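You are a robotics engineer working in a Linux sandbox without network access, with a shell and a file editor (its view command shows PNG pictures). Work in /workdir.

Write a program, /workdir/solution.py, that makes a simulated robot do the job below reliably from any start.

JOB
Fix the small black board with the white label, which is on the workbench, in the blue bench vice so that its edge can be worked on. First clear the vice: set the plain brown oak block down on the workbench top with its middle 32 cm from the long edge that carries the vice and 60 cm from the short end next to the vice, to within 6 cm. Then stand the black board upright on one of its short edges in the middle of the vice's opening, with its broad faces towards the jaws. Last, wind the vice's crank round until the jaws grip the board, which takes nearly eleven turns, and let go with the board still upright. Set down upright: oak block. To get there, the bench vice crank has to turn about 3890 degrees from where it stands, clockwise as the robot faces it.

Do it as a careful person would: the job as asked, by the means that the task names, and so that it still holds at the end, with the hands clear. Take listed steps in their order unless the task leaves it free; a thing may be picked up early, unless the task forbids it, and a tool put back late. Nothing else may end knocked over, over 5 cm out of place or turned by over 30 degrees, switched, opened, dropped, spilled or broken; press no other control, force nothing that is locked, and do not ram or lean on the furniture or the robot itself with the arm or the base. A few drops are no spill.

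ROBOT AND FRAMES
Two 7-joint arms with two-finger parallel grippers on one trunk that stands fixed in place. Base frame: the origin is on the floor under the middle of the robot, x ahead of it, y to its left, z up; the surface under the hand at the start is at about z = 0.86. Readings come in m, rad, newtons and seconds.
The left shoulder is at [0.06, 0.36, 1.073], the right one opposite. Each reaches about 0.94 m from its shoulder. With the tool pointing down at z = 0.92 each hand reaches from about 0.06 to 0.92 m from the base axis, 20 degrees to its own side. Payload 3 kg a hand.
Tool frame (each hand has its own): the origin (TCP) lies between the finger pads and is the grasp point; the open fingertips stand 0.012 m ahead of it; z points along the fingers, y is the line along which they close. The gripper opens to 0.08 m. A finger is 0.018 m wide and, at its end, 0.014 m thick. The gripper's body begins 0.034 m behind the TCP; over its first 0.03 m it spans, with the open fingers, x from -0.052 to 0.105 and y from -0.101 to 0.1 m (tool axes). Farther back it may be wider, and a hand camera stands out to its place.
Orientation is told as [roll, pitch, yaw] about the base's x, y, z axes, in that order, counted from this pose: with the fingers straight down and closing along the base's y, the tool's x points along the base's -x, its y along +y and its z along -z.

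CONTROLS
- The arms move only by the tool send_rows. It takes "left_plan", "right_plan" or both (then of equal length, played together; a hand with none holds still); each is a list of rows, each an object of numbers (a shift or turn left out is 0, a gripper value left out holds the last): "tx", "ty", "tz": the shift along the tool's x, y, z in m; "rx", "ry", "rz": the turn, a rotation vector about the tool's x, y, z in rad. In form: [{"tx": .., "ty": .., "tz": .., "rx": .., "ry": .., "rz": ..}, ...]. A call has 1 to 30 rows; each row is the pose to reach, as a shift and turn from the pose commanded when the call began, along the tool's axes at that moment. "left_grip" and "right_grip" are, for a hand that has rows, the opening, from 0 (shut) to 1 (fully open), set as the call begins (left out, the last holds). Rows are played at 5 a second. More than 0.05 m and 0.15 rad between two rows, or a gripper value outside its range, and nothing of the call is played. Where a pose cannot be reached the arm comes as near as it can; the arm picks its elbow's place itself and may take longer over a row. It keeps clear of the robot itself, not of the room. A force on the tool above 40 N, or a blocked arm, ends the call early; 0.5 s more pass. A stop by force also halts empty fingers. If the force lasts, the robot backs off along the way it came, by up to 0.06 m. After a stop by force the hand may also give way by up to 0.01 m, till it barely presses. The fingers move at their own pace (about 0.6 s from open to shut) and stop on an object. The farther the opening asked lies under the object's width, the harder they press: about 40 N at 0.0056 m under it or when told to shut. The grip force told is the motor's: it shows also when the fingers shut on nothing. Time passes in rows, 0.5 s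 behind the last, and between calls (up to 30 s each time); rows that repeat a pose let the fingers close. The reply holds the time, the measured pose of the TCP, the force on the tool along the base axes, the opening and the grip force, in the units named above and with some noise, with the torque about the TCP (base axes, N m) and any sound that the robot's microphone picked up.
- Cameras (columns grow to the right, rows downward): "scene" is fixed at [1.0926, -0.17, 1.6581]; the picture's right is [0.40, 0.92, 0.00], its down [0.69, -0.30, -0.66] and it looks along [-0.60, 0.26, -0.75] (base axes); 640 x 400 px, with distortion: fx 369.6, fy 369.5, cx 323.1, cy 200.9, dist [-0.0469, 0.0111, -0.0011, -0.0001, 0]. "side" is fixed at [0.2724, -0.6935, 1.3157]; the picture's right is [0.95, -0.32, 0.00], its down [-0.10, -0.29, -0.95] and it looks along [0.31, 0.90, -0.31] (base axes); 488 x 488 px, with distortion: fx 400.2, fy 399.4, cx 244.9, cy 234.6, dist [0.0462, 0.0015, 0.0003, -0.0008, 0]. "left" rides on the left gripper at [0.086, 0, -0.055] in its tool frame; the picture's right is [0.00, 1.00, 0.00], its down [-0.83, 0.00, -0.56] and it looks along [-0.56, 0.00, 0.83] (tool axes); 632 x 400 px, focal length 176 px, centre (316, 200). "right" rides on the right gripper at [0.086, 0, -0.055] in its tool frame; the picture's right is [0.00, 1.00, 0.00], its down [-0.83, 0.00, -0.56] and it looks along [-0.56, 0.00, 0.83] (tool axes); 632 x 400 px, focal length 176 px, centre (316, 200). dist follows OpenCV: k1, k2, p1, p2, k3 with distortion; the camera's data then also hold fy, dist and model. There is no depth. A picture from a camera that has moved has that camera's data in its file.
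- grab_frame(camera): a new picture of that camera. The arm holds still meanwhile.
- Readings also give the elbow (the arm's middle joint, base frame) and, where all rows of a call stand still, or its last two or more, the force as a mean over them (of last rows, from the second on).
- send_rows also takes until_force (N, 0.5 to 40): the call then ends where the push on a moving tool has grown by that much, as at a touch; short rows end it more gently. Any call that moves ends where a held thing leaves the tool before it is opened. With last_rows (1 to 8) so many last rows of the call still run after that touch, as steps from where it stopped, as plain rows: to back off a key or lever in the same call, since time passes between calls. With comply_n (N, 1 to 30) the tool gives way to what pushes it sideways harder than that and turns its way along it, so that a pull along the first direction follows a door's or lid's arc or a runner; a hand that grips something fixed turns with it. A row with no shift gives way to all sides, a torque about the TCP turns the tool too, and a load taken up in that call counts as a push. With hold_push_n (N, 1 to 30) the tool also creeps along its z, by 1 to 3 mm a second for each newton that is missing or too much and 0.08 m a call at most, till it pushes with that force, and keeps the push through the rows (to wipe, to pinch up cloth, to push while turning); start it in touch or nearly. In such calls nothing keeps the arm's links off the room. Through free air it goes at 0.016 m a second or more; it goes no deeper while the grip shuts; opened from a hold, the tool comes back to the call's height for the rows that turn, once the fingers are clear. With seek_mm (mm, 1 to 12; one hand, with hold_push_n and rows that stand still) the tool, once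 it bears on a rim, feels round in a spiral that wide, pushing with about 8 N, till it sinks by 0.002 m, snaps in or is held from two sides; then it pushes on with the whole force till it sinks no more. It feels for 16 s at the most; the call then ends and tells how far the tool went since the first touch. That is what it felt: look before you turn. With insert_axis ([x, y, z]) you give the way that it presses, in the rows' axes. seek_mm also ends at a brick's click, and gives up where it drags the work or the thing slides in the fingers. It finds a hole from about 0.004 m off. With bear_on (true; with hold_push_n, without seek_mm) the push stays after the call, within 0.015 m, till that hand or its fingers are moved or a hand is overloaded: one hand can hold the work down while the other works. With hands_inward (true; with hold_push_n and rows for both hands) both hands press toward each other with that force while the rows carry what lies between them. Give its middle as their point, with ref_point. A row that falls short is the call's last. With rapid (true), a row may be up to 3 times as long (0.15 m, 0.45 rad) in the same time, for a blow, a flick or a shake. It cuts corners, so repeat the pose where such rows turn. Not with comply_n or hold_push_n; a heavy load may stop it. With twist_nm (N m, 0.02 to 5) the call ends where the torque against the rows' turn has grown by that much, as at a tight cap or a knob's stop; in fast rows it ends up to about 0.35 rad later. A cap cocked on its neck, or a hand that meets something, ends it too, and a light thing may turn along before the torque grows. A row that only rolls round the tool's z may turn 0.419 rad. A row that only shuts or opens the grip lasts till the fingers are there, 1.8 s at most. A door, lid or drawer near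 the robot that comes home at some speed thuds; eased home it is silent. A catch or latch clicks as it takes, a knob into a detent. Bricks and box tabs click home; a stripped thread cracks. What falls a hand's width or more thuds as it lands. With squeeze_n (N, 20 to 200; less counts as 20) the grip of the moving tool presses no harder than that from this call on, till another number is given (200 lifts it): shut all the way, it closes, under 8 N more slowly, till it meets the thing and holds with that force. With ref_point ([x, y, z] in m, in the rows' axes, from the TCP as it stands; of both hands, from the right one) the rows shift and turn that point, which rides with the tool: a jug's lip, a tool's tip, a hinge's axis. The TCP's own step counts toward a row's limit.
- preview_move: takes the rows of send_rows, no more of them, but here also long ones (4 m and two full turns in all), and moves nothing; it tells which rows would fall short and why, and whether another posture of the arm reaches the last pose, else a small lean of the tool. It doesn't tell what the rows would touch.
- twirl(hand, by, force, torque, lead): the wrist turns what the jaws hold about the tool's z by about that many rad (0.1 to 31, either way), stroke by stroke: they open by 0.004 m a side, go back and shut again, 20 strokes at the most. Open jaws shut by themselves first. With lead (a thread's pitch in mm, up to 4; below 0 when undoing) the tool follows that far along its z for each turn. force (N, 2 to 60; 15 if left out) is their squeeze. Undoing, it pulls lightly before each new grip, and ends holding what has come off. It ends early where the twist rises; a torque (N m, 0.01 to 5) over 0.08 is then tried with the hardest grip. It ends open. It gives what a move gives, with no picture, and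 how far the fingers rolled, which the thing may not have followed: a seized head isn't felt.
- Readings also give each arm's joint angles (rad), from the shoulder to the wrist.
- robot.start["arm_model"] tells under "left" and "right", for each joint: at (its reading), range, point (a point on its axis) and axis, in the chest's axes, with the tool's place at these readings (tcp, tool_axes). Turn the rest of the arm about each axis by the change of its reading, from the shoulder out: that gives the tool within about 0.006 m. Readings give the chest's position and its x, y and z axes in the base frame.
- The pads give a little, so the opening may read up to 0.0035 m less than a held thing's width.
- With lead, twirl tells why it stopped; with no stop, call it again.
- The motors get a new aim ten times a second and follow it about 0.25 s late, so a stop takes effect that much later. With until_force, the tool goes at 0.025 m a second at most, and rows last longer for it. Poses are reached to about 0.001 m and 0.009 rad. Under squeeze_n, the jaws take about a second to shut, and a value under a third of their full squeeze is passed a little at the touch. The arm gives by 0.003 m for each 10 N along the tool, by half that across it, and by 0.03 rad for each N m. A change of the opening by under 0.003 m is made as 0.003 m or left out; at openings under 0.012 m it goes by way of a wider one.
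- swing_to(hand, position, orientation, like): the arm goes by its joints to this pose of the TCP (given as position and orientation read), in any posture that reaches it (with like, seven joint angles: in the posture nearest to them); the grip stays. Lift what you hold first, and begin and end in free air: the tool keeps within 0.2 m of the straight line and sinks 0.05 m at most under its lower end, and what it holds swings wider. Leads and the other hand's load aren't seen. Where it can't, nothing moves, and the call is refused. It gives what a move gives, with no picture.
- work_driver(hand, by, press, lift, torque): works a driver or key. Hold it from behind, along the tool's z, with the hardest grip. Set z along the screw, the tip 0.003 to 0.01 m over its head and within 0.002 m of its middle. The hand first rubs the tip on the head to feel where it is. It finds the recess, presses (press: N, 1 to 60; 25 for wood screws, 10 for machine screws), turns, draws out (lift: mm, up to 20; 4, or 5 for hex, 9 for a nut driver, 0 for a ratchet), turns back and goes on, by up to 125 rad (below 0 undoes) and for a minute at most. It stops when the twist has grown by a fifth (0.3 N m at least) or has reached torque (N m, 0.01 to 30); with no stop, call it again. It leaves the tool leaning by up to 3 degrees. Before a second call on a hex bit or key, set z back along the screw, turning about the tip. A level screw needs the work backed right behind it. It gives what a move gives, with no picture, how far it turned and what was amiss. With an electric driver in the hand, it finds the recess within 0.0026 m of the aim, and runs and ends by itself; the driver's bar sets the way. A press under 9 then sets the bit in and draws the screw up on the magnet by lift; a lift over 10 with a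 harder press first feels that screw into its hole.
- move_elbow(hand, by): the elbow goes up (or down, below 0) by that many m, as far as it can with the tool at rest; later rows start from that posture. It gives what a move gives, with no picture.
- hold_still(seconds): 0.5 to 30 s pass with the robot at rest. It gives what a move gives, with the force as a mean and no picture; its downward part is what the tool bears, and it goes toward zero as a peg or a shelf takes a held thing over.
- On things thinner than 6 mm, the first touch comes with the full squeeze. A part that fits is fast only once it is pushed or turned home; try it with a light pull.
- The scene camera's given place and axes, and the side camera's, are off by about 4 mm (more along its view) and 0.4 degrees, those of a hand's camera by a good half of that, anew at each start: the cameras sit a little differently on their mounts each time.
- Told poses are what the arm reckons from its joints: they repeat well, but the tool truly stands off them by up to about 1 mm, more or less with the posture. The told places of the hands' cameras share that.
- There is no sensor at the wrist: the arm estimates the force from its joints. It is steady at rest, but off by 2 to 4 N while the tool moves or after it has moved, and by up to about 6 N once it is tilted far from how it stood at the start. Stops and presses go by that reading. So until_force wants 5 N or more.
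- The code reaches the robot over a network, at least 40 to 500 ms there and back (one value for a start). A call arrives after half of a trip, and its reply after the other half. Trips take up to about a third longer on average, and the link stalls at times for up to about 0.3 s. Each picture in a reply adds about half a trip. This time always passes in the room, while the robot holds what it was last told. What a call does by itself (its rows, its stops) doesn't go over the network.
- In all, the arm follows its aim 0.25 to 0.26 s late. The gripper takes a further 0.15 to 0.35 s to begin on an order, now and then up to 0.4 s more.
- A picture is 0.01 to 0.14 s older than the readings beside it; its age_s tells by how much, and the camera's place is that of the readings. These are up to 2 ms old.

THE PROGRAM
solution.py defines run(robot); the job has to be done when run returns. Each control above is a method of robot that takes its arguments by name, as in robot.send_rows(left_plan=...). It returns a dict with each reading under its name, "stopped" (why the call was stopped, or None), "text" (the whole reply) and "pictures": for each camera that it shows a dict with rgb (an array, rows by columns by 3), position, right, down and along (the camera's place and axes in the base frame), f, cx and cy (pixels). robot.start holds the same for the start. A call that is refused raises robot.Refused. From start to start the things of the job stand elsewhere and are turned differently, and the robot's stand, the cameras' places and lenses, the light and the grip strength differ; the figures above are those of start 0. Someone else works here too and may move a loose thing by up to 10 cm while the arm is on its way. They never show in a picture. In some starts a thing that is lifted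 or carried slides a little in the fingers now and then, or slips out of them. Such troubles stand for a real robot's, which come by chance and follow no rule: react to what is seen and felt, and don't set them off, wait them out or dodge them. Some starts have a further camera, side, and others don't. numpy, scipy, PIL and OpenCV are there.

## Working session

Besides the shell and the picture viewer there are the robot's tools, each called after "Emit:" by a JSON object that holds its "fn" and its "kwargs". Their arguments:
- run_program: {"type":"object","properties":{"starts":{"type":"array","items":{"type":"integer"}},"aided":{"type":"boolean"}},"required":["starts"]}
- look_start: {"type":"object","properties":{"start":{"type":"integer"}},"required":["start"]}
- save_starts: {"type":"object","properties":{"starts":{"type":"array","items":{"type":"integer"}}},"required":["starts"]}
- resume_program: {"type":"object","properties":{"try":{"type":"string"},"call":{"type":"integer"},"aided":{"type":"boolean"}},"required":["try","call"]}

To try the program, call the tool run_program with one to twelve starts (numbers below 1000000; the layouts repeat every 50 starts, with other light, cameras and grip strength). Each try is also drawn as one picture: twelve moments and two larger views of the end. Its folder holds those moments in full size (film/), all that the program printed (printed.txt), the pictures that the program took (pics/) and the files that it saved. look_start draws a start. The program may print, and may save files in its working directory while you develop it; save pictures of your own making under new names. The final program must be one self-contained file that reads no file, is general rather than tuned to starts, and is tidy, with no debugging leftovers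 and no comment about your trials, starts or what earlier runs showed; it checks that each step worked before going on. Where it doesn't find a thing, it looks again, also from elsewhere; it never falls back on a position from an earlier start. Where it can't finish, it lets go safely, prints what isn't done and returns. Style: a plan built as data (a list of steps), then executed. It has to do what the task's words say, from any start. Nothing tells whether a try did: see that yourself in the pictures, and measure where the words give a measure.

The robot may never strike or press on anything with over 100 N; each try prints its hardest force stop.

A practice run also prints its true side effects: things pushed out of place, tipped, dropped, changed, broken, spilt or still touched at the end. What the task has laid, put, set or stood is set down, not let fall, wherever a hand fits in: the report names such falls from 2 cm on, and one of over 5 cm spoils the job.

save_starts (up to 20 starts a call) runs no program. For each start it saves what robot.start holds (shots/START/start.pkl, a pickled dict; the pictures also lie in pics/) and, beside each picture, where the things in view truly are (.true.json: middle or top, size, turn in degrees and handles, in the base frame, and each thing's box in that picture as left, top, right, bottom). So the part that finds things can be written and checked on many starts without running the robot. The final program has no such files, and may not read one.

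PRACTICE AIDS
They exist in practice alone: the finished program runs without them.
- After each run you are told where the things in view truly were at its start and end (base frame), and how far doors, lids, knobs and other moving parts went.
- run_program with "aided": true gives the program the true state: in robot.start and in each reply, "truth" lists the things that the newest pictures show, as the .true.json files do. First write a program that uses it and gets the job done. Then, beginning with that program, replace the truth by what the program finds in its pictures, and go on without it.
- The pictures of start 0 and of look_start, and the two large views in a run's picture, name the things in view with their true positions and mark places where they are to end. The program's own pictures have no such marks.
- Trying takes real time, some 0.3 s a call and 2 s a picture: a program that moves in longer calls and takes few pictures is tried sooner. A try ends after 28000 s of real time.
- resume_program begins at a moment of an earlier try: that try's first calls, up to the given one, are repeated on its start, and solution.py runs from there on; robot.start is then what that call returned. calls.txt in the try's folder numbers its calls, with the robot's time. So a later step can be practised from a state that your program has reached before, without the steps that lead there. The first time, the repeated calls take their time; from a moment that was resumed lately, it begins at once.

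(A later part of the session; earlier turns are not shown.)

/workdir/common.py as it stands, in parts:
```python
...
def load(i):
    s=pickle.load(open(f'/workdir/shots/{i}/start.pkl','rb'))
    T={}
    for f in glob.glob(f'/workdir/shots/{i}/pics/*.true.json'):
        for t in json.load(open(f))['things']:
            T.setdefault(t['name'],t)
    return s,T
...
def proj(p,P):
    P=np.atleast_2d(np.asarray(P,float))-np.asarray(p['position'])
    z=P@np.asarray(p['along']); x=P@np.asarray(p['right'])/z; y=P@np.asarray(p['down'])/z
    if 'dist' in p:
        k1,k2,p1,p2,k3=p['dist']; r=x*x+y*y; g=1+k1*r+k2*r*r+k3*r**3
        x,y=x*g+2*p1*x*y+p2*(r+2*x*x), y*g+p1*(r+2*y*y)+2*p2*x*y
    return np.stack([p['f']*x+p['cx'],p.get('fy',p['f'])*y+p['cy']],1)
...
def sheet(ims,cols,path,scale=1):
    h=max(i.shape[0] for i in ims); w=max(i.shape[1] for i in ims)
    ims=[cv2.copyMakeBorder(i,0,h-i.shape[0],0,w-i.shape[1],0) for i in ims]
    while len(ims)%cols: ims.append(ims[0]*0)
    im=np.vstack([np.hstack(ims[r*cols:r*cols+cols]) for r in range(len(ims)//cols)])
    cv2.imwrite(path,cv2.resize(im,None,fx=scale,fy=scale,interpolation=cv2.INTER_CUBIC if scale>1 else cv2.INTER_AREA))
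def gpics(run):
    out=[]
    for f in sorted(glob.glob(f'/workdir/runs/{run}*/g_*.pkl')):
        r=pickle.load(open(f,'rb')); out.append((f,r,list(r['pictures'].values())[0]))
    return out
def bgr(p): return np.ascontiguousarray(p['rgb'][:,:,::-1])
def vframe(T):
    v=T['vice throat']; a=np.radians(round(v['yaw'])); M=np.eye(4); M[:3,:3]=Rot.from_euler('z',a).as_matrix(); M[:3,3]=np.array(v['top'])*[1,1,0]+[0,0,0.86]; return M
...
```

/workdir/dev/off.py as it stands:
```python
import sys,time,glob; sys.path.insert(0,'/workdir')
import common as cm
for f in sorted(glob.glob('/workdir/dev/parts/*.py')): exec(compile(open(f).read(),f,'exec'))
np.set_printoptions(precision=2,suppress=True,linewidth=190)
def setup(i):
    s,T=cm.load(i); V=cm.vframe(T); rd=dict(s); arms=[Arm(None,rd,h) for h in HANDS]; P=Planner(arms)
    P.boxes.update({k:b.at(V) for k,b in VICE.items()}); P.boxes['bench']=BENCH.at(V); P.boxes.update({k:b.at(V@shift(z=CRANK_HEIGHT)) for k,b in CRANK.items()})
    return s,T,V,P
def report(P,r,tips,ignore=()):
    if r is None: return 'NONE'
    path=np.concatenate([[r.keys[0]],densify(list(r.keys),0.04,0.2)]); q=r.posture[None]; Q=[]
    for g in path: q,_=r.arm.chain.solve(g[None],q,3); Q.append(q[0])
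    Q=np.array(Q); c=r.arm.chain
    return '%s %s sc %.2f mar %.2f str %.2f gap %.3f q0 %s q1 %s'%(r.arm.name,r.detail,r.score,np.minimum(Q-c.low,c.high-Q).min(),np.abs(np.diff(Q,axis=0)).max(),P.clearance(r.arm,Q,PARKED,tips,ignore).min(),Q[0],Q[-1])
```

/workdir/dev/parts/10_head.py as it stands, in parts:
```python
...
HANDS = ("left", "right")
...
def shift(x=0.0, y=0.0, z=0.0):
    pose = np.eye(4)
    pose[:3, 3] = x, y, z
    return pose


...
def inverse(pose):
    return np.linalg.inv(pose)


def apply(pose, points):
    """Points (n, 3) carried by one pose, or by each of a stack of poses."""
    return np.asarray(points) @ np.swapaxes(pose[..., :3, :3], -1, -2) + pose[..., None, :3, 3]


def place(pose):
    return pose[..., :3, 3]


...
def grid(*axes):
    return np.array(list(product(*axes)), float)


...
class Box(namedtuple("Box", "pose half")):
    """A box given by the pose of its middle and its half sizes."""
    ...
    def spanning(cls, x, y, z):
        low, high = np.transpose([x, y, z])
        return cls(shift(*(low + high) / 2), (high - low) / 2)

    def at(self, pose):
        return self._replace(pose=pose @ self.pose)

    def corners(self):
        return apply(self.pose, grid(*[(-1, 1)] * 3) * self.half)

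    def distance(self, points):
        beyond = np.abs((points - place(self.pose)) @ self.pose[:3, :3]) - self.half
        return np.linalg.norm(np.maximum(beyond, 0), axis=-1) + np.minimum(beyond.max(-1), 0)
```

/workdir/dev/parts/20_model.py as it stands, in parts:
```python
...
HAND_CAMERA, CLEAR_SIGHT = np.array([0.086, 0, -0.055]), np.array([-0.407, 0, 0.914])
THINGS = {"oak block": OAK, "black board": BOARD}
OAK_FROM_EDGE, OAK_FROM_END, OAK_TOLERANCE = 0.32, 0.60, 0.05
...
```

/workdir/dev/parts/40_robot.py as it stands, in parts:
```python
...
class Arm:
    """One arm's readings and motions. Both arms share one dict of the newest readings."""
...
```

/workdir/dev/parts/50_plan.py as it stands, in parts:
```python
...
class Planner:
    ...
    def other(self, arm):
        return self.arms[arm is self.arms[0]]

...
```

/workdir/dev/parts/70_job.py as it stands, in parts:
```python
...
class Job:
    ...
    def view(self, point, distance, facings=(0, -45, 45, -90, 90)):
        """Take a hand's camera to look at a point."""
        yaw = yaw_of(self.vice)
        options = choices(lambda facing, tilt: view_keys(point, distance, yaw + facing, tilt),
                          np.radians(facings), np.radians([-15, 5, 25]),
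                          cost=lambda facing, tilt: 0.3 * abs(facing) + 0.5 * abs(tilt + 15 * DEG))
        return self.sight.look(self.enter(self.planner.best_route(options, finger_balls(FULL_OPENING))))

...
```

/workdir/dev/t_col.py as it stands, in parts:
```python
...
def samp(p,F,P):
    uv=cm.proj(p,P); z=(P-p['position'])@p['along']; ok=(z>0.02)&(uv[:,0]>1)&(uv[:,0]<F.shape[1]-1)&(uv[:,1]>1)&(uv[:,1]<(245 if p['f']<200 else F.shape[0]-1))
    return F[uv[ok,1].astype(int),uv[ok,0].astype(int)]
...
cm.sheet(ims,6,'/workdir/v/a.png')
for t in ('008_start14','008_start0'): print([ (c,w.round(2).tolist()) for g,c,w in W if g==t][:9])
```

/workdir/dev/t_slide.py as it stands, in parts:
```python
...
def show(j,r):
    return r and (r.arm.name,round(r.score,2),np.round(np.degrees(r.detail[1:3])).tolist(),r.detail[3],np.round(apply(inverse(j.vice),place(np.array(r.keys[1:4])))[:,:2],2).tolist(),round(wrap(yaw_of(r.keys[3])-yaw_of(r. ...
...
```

View /workdir/v/a.png

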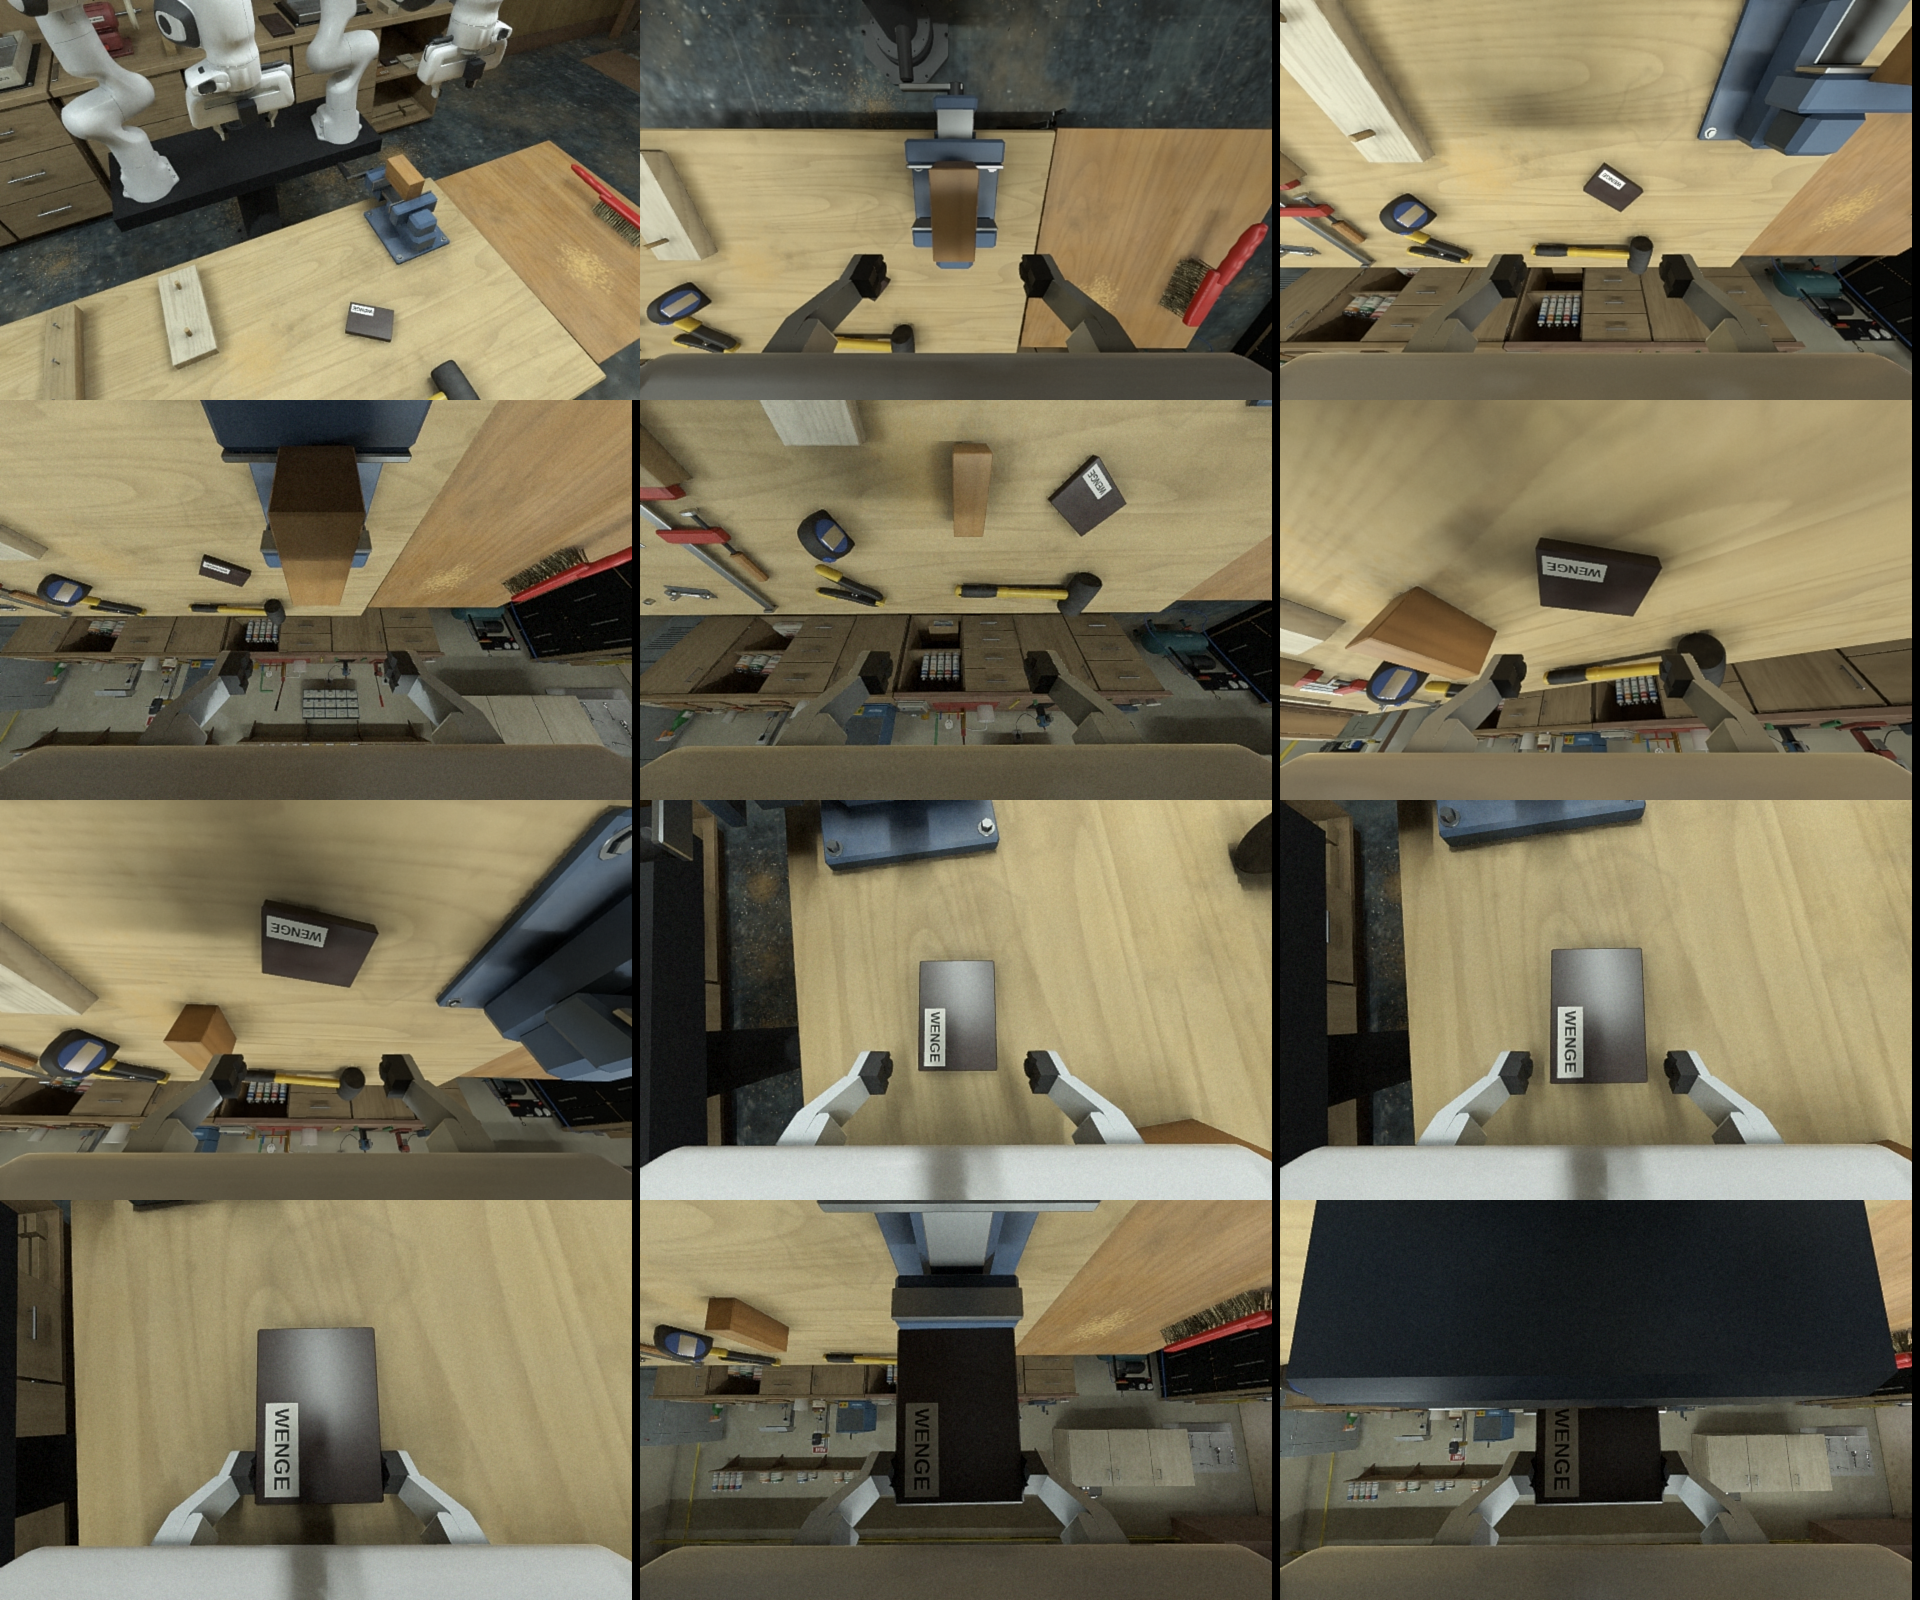

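```bash
cd /workdir && python -c "
import common as cm, numpy as np, cv2
ims=[]
for i in range(40):
    s,T=cm.load(i); im=cm.bgr(s['pictures']['scene']); im=cv2.resize(im,(400,250),interpolation=cv2.INTER_AREA); cv2.putText(im,str(i)+(' S' if 'side' in s['pictures'] else ''),(5,20),0,0.7,(0,255,0),2); ims.append(im)
cm.sheet(ims,5,'v/a.png',1)
"
```

```text
(no output)
```

View /workdir/v/a.png

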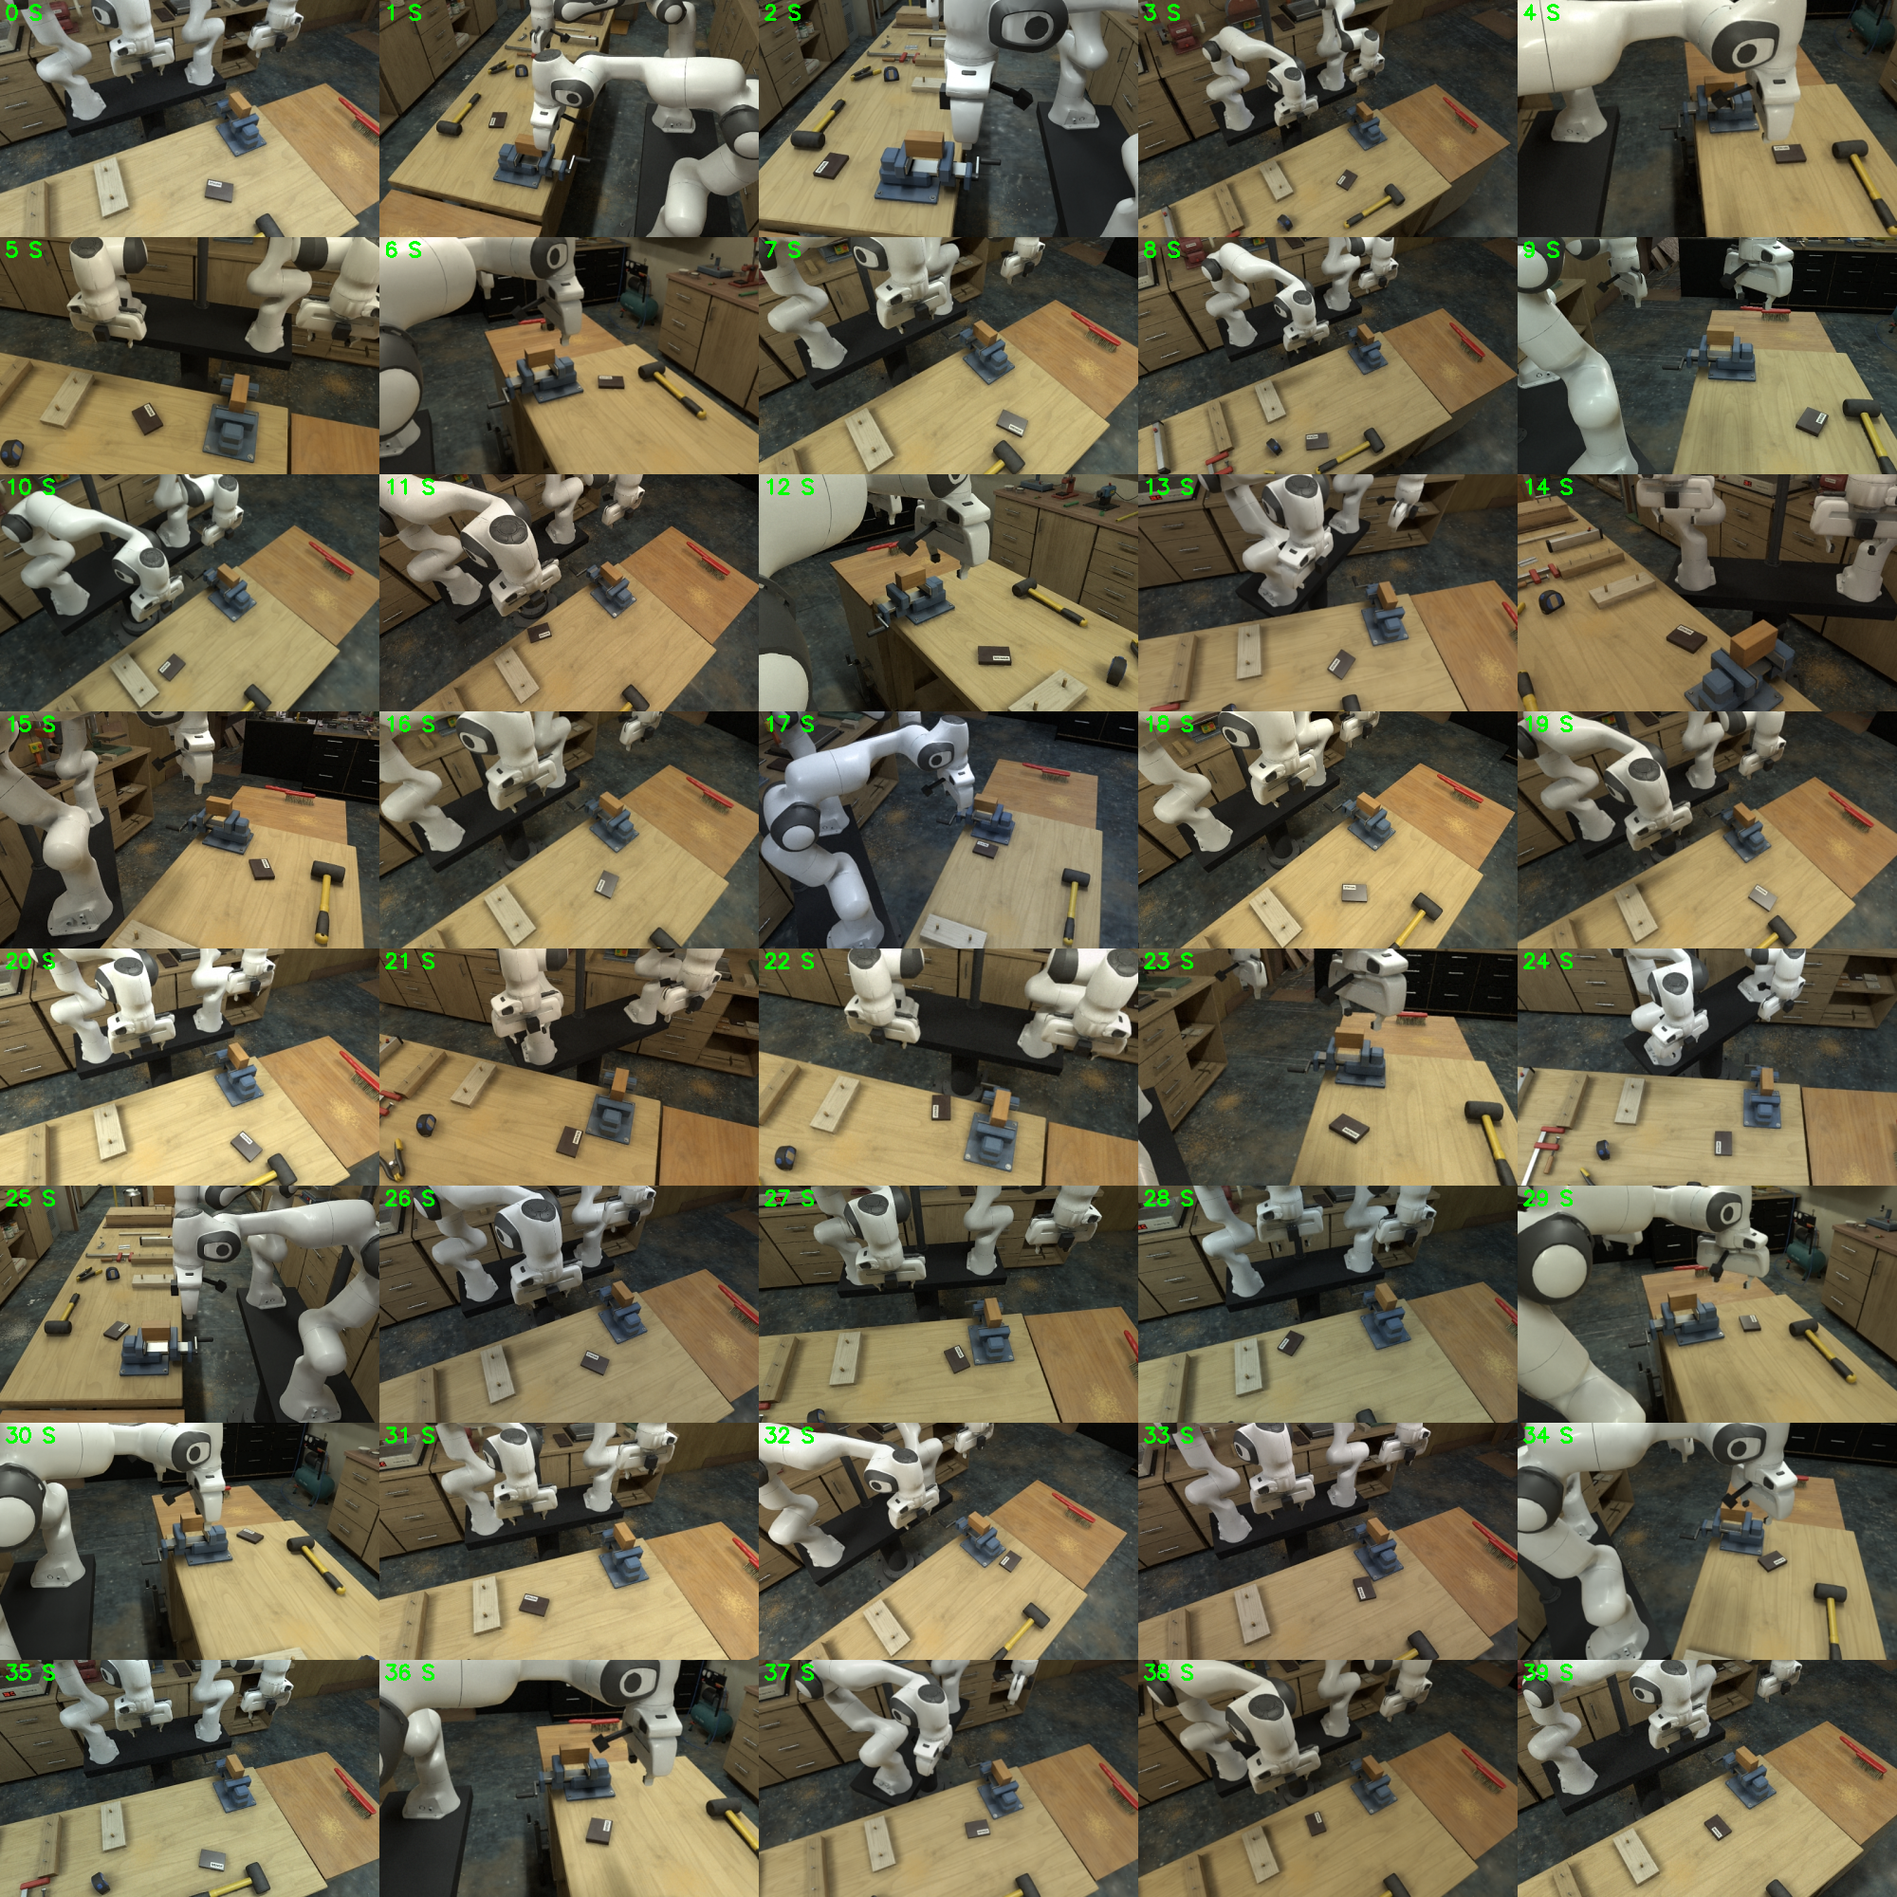

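```bash
cd /workdir && cat > dev/t_pad.py <<'E'
import sys; sys.path.insert(0,'dev')
from off import *
ims=[]
for run,k in (('008_start0',7),('008_start14',5),('008_start7',5),('008_start9',5)):
    f,r,p=cm.gpics(run)[k]; print(f)
    im=cm.bgr(p)[235:315,205:425].astype(float); im=(255*(im/255)**0.6).astype(np.uint8)
    im=cv2.resize(im,None,fx=7,fy=7,interpolation=cv2.INTER_CUBIC)
    h=list(r['pictures'])[0]; a=Arm(None,{**cm.load(0)[0],**r},h)
    for s in (-1,1):
        b=Box.spanning((-0.009,0.009),sorted((s*a.opening/2,s*(a.opening/2+0.014))),(-0.006,0.012)).at(a.pose)
        for u,v in (cm.proj(p,b.corners())-[205,235])*7: cv2.circle(im,(int(u),int(v)),3,(0,0,255),-1)
    ims.append(im)
cm.sheet(ims,1,'v/a.png',0.8)
E
python dev/t_pad.py
```

```text
/workdir/runs/008_start0/g_08_right_confirm.pkl
/workdir/runs/008_start14/g_06_right_confirm.pkl
/workdir/runs/008_start7/g_06_left_confirm.pkl
/workdir/runs/008_start9/g_06_right_confirm.pkl
```

View /workdir/v/a.png

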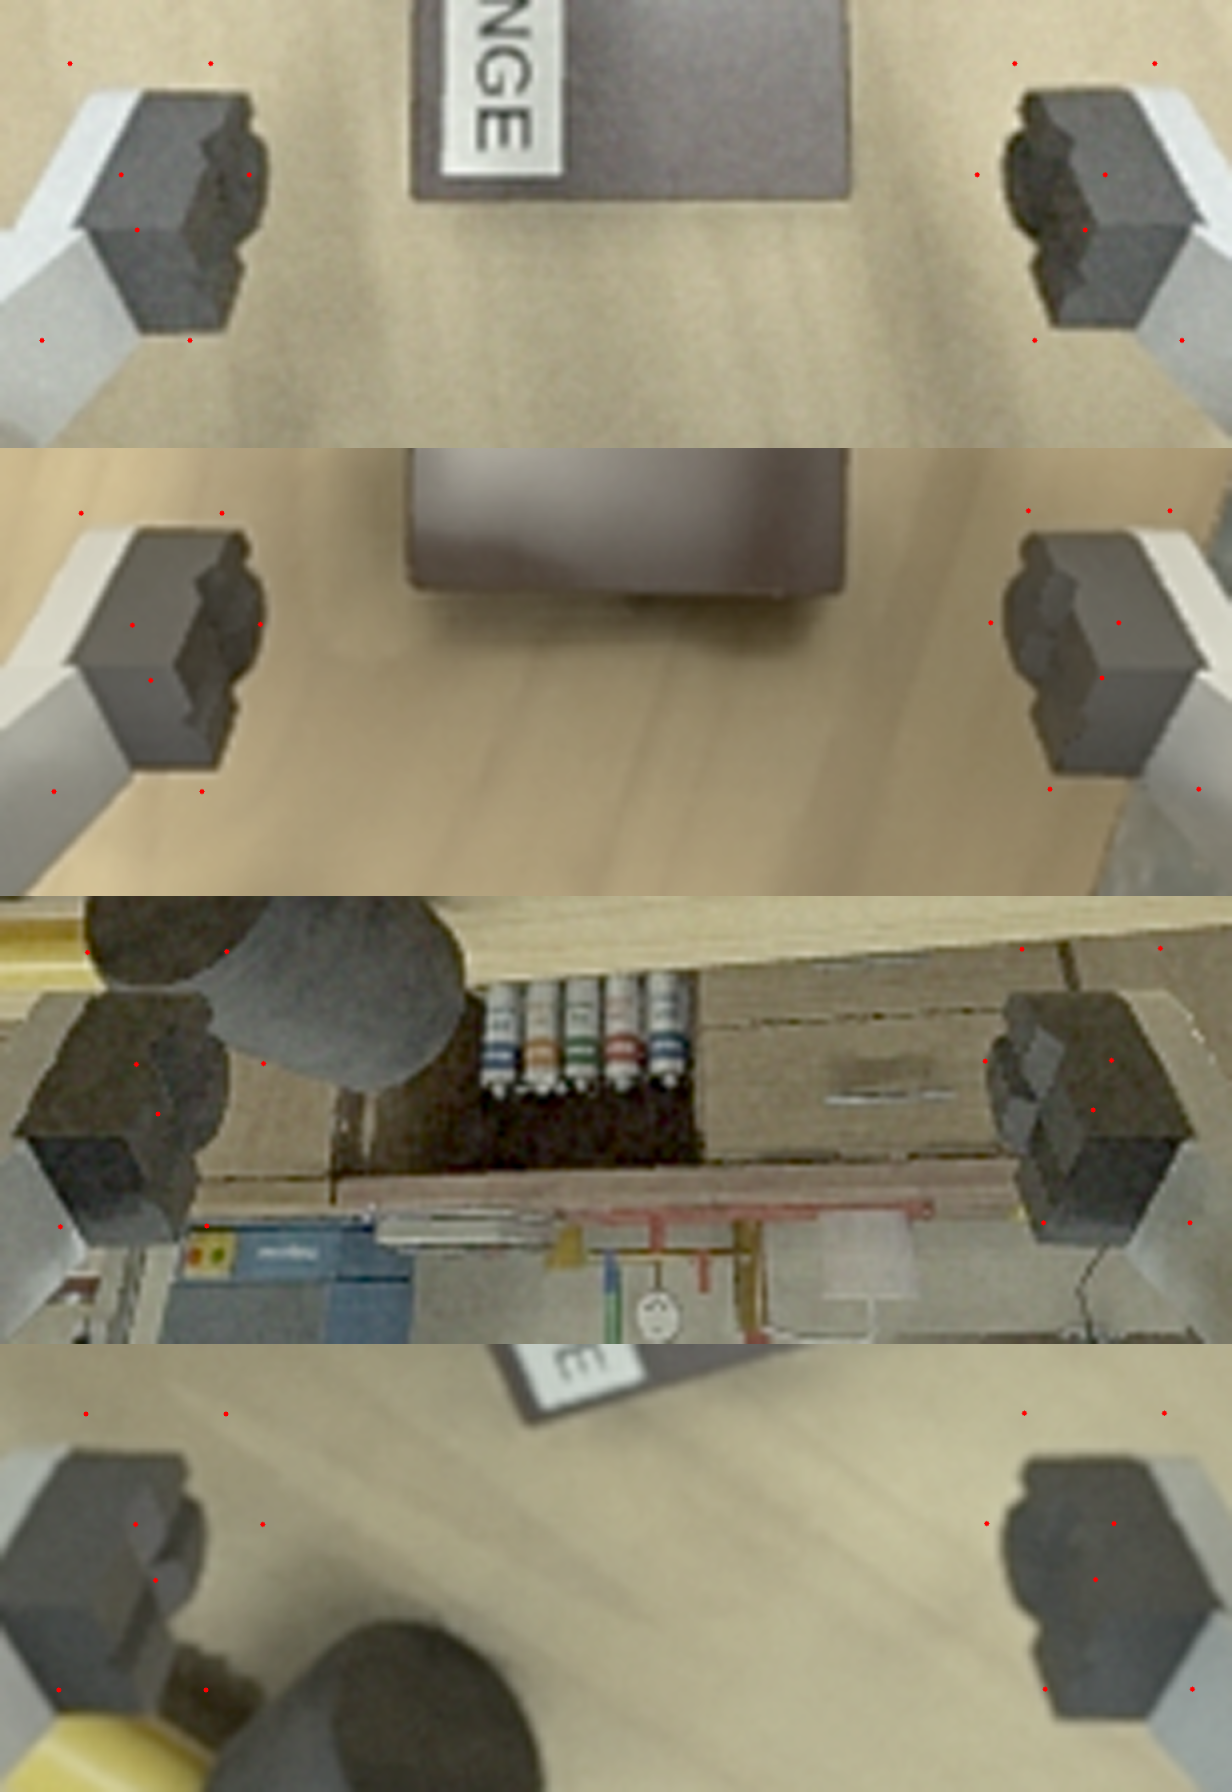

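```bash
cd /workdir && cat > dev/parts/60_view.py <<'E'


# ---------------------------------------------------------------- matching outlines to pictures

def ramp(values, zero, one):
    return np.clip((values - zero) / (one - zero), 0, 1)


def sample(image, pixels):
    """An image's values at pixel places (..., 2)."""
    flat = np.pad(pixels.reshape(-1, 2) - 0.5, ((0, -(pixels.size // 2) % 1024 + 1024), (0, 0)))
    values = cv2.remap(image, flat.astype(np.float32).reshape(-1, 1024, 2), None, cv2.INTER_LINEAR,
                       borderMode=cv2.BORDER_REPLICATE)
    return values.reshape(len(flat), -1)[:pixels.size // 2].reshape(pixels.shape[:-1] + image.shape[2:])


class Outline:
    """Points along the edges of some boxes, each with the normals of the two faces that meet there."""

    def __init__(self, boxes, spacing):
        marks = []
        for box, axis in product(boxes, range(3)):
            along, first, second = np.roll(np.eye(3), -axis, 0)
            number = max(1, round(2 * box.half[axis] / spacing))
            for a, b, part in product((-1, 1), (-1, 1), (2 * np.arange(number) + 1) / number - 1):
                point = apply(box.pose, [box.half * (a * first + b * second + part * along)])[0]
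                if all(other.distance(point) > 0.001 for other in boxes if other is not box):
                    marks.append([point, box.pose[:3, :3] @ (a * first), box.pose[:3, :3] @ (b * second)])
        self.points, self.first, self.second = np.swapaxes(marks, 0, 1)


class View:
    """One picture, with its camera and with maps of what each pixel may show."""

    def __init__(self, picture):
        self.camera = shift(*picture["position"])
        self.camera[:3, :3] = np.transpose([picture["right"], picture["down"], picture["along"]])
        self.focal = np.array([picture["f"], picture.get("fy", picture["f"])])
        self.centre = np.array([picture["cx"], picture["cy"]])
        self.distortion = picture.get("dist")
        self.rgb = cv2.GaussianBlur(picture["rgb"].astype(np.float32), (0, 0), 0.7)
        red, green, blue = np.moveaxis(np.log(cv2.GaussianBlur(self.rgb, (0, 0), 0.8) + 6), 2, 0)
        self.tints = np.dstack([(red + green) / 2 - blue, red - green, green])
        self.depth = np.full(red.shape, np.inf, np.float32)
        self.likeness = {}

    def pixels(self, points):
        """Where points given in the camera's frame show."""
        rays = points[..., :2] / np.maximum(points[..., 2:], 1e-3)
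        if self.distortion is not None:
            square = np.minimum((rays ** 2).sum(-1, keepdims=True), 2.0)
            rays = rays * (1 + self.distortion[0] * square + self.distortion[1] * square ** 2)
        return rays * self.focal + self.centre

    def in_sight(self, points, pixels):
        """Which of these points in the camera's frame lie in the picture, with nothing known before them."""
        column, row = np.moveaxis(np.clip(pixels, 0, np.array(self.depth.shape[::-1]) - 1).astype(int), -1, 0)
        framed = ((pixels > 3) & (pixels < np.array(self.depth.shape[::-1]) - 3)).all(-1)
        return framed & (points[..., 2] > 0.02) & (points[..., 2] < self.depth[row, column] + 0.008)

    def read(self, image, points):
        """An image's values at points in the base frame, and which of the points are in sight."""
        points = (points - place(self.camera)) @ self.camera[:3, :3]
        pixels = self.pixels(points)
        return sample(image, pixels), self.in_sight(points, pixels)

    def hide_behind(self, boxes):
        """Note how far each pixel's ray gets before it meets one of the boxes."""
        rows, columns = self.depth.shape
        pixels = np.stack(np.meshgrid(np.arange(1.01, columns, 2), np.arange(1.01, rows, 2)), -1)
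        rays = np.pad((pixels - self.centre) / self.focal, ((0, 0), (0, 0), (0, 1)), constant_values=1)
        depth = np.full(rays.shape[:2], np.inf)
        for box in boxes:
            camera = inverse(box.pose) @ self.camera
            slopes = np.tensordot(camera[:3, :3], rays, (1, 2)) + 1e-9
            walls = [(side * box.half - place(camera))[:, None, None] / slopes for side in (-1, 1)]
            near, far = np.minimum(*walls).max(0), np.maximum(*walls).min(0)
            depth = np.where((0 < near) & (near < far), np.minimum(depth, near), depth)
        self.depth = depth.repeat(2, 0).repeat(2, 1)

    def classify(self, bench):
        """Work out the maps of likeness from the pixels' tints against the bench top's."""
        yellow, red, light = np.moveaxis(self.tints - np.float32(bench), 2, 0)
        blue = ramp(yellow + 2 * red, -0.5, -0.8)
        self.likeness = {
            "bench": ramp(yellow, -0.17, -0.09) * ramp(yellow, 0.35, 0.25) * ramp(np.abs(red), 0.09, 0.05),
            "vice": blue,
            "black board": np.maximum(ramp(yellow, -0.06, -0.18), ramp(light, -0.9, -1.3)) * (1 - blue),
            "oak block": ramp(red, 0.02, 0.08) * ramp(yellow, -0.2, -0.08),
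            "label": ramp(yellow, -0.1, -0.2) * ramp(light, -0.45, -0.2) * (1 - blue),
            "pad": ramp(light, -0.3, -0.9),
        }

    def match(self, outline, poses, kind, reach):
        """For each pose: how well the outline sits on a border of that kind, and how much of it is in sight."""
        local = inverse(self.camera) @ poses
        eye = place(inverse(local))
        side = np.subtract(*[np.sign(eye @ normals.T - (outline.points * normals).sum(1))
                             for normals in (outline.first, outline.second)]) / 2
        points = apply(local, outline.points)
        pixels = self.pixels(points)
        along = self.pixels(apply(local, outline.points + 1e-4 * np.cross(outline.first, outline.second))) - pixels
        stride = np.maximum(reach * self.focal[0] / np.maximum(points[..., 2], 0.02), 1.0) * side
        outward = along[..., ::-1] * (1, -1) * (stride / (np.linalg.norm(along, axis=-1) + 1e-9))[..., None]
        inner, outer = sample(self.rgb, pixels - outward), sample(self.rgb, pixels + outward)
        contrast = np.abs(inner - outer).sum(-1) / (np.maximum(inner, outer).sum(-1) + 30)
        likeness = self.likeness[kind]
        outward *= 1 + 1 / np.maximum(np.abs(stride), 1)[..., None]
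        border = sample(likeness, pixels - outward) - sample(likeness, pixels + outward)
        seen = (side != 0) & self.in_sight(points, pixels)
        fit = (0.6 * border + 0.4 * np.tanh(3 * contrast)) * seen
        return fit.sum(1) / np.abs(side).sum(1), seen.sum(1) / np.abs(side).sum(1)


def nudges(freedoms, step):
    """Small motions: all mixes of up to two steps either way in each freedom (a shift and a turn)."""
    twists = grid(*[(0, -1, 1, -2, 2)] * len(freedoms)) @ freedoms * step
    motions = np.tile(np.eye(4), (len(twists), 1, 1))
    motions[:, :3, :3], motions[:, :3, 3] = Rotation.from_rotvec(twists[:, 3:]).as_matrix(), twists[:, :3]
    return motions


def refine(views, outline, kind, pose, freedoms, step, finest=0.0003):
    """Move the pose in ever smaller steps to where the outline fits best; gives it with its fit and share in sight."""
    while True:
        poses = pose @ nudges(freedoms, step)
        fit, seen = np.mean([view.match(outline, poses, kind, step) for view in views], 0)
        best = np.argmax(fit + HIDDEN_FIT * (1 - seen))
        pose, step = poses[best], 0.6 * step
        if step < finest:
            return pose, fit[best] / max(seen[best], 0.01), seen[best]
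E
cat >> dev/parts/20_model.py <<'E'
HIDDEN_FIT = 0.3
E
cat > dev/data.py <<'E'
import sys; sys.path.insert(0,'/workdir/dev')
from off import *
import pickle
S0=cm.load(0)[0]
def armof(r,h): return Arm(None,{**S0,**r},h)
def hand_pics(starts=range(40),runs=('008',)):
    """(tag, cam name, readings, picture, truth dict)"""
    for i in starts:
        s,T=cm.load(i)
        for h in HANDS: yield f's{i}{h[0]}',h,s,s['pictures'][h],T
    for run in runs:
        for f in sorted(glob.glob(f'/workdir/runs/{run}*/g_*.pkl')):
            r=pickle.load(open(f,'rb'))
            if len(r['pictures'])==1 and (h:=list(r['pictures'])[0]) in HANDS:
                yield f.split('/')[-2].replace('_start','_')+'/'+f.split('/')[-1][2:-4],h,r,r['pictures'][h],r['all']
def bench_tint(v,V):
    t,seen=v.read(v.tints,apply(V,grid(np.arange(-0.07,0.5,0.02),np.arange(-0.8,0.16,0.02),[0])))
    return np.median(t[seen],0)
def draw(im,v,boxes,col=(0,0,255),k=1,o=(0,0)):
    for b in boxes:
        c=b.corners()
        for i in range(8):
            for j in (1,2,4):
                if not i&j:
                    P=apply(inverse(v.camera),np.linspace(c[i],c[i|j],6))
                    if (P[:,2]>0.01).all(): cv2.polylines(im,[((v.pixels(P)-o)*k*16-8).astype(np.int32)],False,col,1,cv2.LINE_AA,4)
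    return im
E
cat > dev/t_pad.py <<'E'
from data import *
def pads(q):
    return [Box.spanning(x,sorted(np.multiply(s,y)),z) for s in (-1,1) for x,y,z in ((q[0:2],q[2:4],q[4:6]),(q[6:8],(q[8],q[2]),q[9:11]))]
q=np.array([-8,8,42,52,-5,11, -3,3,39.5,0,6])/1000
D=[]
for tag,h,r,p,T in hand_pics(runs=('008','003')):
    a=armof(r,h)
    if a.opening<0.0795: continue
    v=View(p); v.classify(bench_tint(v,cm.vframe(T))); v.likeness={'pad':v.likeness['pad']}; del v.tints
    D.append([tag,v,a.pose,a.pose])
F=np.eye(6)[:3]
for it in range(3):
    O=Outline(pads(q),0.0015); R=[]
    for d in D:
        d[3],fit,seen=refine([d[1]],O,'pad',d[2],F,0.002,0.0002); R.append([*1000*place(inverse(d[2])@d[3]),fit])
    R=np.array(R); good=R[:,3]>np.percentile(R[:,3],70); m=R[good,:3].mean(0)/1000
    print(len(D),'mean',R[good].mean(0),'sd',R[good].std(0),np.percentile(R[:,3],[10,50,70,90]))
    G=[d for d,g in zip(D,good) if g]
    def sc(q):
        O=Outline(pads(q),0.0015); return np.mean([d[1].match(O,d[3][None],'pad',0.0003)[0][0] for d in G])
    best=sc(q)
    for st in (0.001,0.0005):
        for k in range(len(q)):
            for s in (-1,1):
                while True:
                    q2=q.copy(); q2[k]+=s*st; c=sc(q2)
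                    if c>best and q2[7]-q2[6]>0.003 and q2[10]-q2[9]>0.003: best,q=c,q2
                    else: break
    print(best,q*1000)
for d,r in zip(D,R):
    if '/' in d[0]: print(d[0],r)
ims=[]
for d in G[-4:]:
    im=cv2.resize((255*(d[1].rgb[235:315,205:425,::-1]/255)**0.6).astype(np.uint8),None,fx=7,fy=7,interpolation=cv2.INTER_CUBIC)
    ims.append(draw(im,d[1],[b.at(d[3]) for b in pads(q)],k=7,o=(205,235)))
cm.sheet(ims,1,'v/a.png',0.7)
E
cd dev && time python t_pad.py; mv v/a.png ../v/ 2>/dev/null
```

```text
Traceback (most recent call last):
  File "/workdir/dev/t_pad.py", line 6, in <module>
    for tag,h,r,p,T in hand_pics(runs=('008','003')):
                       ~~~~~~~~~^^^^^^^^^^^^^^^^^^^^
  File "/workdir/dev/data.py", line 15, in hand_pics
    yield f.split('/')[-2].replace('_start','_')+'/'+f.split('/')[-1][2:-4],h,r,r['pictures'][h],r['all']
                                                                                                 ~^^^^^^^
KeyError: 'all'

real	0m3.086s
user	0m1.977s
sys	0m0.928s
```

```bash
cd /workdir && sed -i "s/runs=('008','003')/runs=('008',)/; s/^from data/import sys; sys.path.insert(0,'dev')\nfrom data/" dev/t_pad.py && time python dev/t_pad.py
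```

```text
145 mean [-1.16  0.12 -0.95  0.18] sd [5.52 4.63 4.81 0.02] [0.09 0.13 0.15 0.18]
0.17640092972867258 [-8.   8.  42.  52.  -5.  11.  -2.5  3.  39.5 -1.   6. ]
145 mean [-1.27  0.15 -0.99  0.18] sd [5.3  4.49 4.54 0.02] [0.08 0.13 0.16 0.17]
0.1751426277738629 [-8.   8.  42.  52.  -5.  11.  -2.5  3.  39.5 -1.   6. ]
145 mean [-1.27  0.15 -0.99  0.18] sd [5.3  4.49 4.54 0.02] [0.08 0.13 0.16 0.17]
0.1751426277738629 [-8.   8.  42.  52.  -5.  11.  -2.5  3.  39.5 -1.   6. ]
008_0/02_left_view [-7.33 -3.2  -5.49  0.09]
008_0/03_left_view [3.13 4.55 5.13 0.13]
008_0/04_right_confirm [ 2.68  0.72 -5.8   0.16]
008_0/05_right_confirm [-3.28  4.77  1.53  0.21]
008_0/06_left_confirm [-7.84  5.2   3.01  0.17]
008_0/07_left_slide_board [-2.06  1.14  1.34  0.1 ]
008_0/08_right_confirm [ 2.82  2.46 -6.4   0.08]
008_0/09_right_confirm [ 2.48  2.26 -5.42  0.08]
008_0/13_right_stand_board [-3.45 -2.05 -5.7   0.16]
008_14/02_right_view [ 2.23 -3.57 -1.12  0.09]
008_14/03_right_view [-1.46 -2.31 -4.91  0.15]
008_14/04_right_confirm [-8.96 -1.43 -0.93  0.14]
008_14/05_right_move_oak [-2.8  -2.54 -7.26  0.12]
008_14/06_right_confirm [ 4.48  0.77 -4.91  0.12]
008_14/07_right_confirm [ 6.4  -0.83 -3.23  0.11]
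008_14/09_right_confirm [ 8.1  -2.64 -8.96  0.08]
008_14/10_right_confirm [ 4.05  1.2  -5.65  0.18]
008_14/11_right_slide_board [ 4.48  0.48 -4.19  0.17]
008_14/12_right_confirm [ 3.83  0.91 -5.86  0.1 ]
008_14/13_right_confirm [ 3.57  1.03 -5.97  0.11]
008_14/17_right_stand_board [-0.25 -1.28 -6.18  0.16]
008_30/02_left_view [ 2.8   4.72 -0.43  0.09]
008_30/03_left_view [-4.36  2.    3.63  0.14]
008_30/04_right_confirm [-4.04 -0.83 -1.74  0.17]
008_30/05_right_move_oak [ 1.96 -1.46  2.17  0.18]
008_30/06_left_confirm [-0.6   2.91 -5.03  0.09]
008_30/07_left_slide_board [-8.7  -8.53 -6.43  0.21]
008_30/08_right_confirm [ 0.12  4.26 -6.14  0.07]
008_30/09_right_confirm [ 2.22  2.54 -4.05  0.1 ]
008_30/11_right_confirm [ 5.2   0.74 -5.94  0.09]
008_30/12_right_confirm [ 5.17  0.77 -5.71  0.08]
008_30/13_right_confirm [ 5.08  0.8  -5.25  0.1 ]
008_30/17_right_stand_board [-0.94 -4.31 -6.18  0.17]
008_7/02_left_view [-5.94  1.09 -7.58  0.16]
008_7/03_left_view [-0.57  1.6   1.26  0.15]
008_7/04_right_confirm [-4.36  2.35 -2.07  0.13]
008_7/05_right_move_oak [ 6.35 -3.2  -3.41  0.14]
008_7/06_left_confirm [-2.15  2.25  0.8   0.13]
008_7/07_left_slide_board [-5.75  5.85 -6.66  0.18]
008_7/08_right_confirm [ 9.22  1.45 -4.3   0.07]
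008_7/09_right_confirm [ 2.8   0.8  -5.68  0.06]
008_7/13_right_stand_board [-1.34 -2.63 -5.03  0.16]
008_8/02_left_view [1.3  4.96 2.08 0.07]
008_8/03_left_view [-6.28 -0.37  2.06  0.16]
008_8/04_right_confirm [-3.55 -7.12  4.    0.04]
008_8/05_right_slide_board [ 6.14  0.43 -6.69  0.06]
008_8/06_right_confirm [ 6.95  0.22 -5.93  0.24]
008_8/07_right_move_oak [3.4  2.55 0.94 0.13]
008_8/08_right_confirm [-2.31 -4.48 -0.97  0.11]
008_8/09_right_slide_board [-2.1  -5.46  6.18  0.12]
008_8/10_right_confirm [ 5.68  0.   -7.41  0.1 ]
008_8/11_right_confirm [ 5.51  0.   -6.95  0.1 ]
008_8/15_right_stand_board [-5.55 -7.12 -2.37  0.16]
008_9/02_right_view [-7.22  5.2   4.52  0.11]
008_9/03_right_view [ 0.3   2.37 -6.66  0.14]
008_9/04_right_confirm [-4.4   7.67  7.12  0.11]
008_9/05_right_move_oak [-5.67  7.12  2.98  0.17]
008_9/06_right_confirm [ 0.21  6.38 -8.79  0.06]
008_9/07_right_slide_board [-5.68  7.84 -3.52  0.12]
008_9/08_right_confirm [-2.96  6.14 -1.01  0.06]
008_9/09_right_confirm [-3.22  8.01  3.24  0.16]
008_9/11_right_confirm [-3.22  8.24  2.1   0.09]
008_9/12_right_confirm [-2.7   5.68 -0.74  0.07]
008_9/13_right_confirm [-3.22  7.84  3.38  0.17]
008_9/17_right_stand_board [-8.7   5.37  4.43  0.2 ]
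real	0m24.791s
user	0m24.178s
sys	0m0.509s
```

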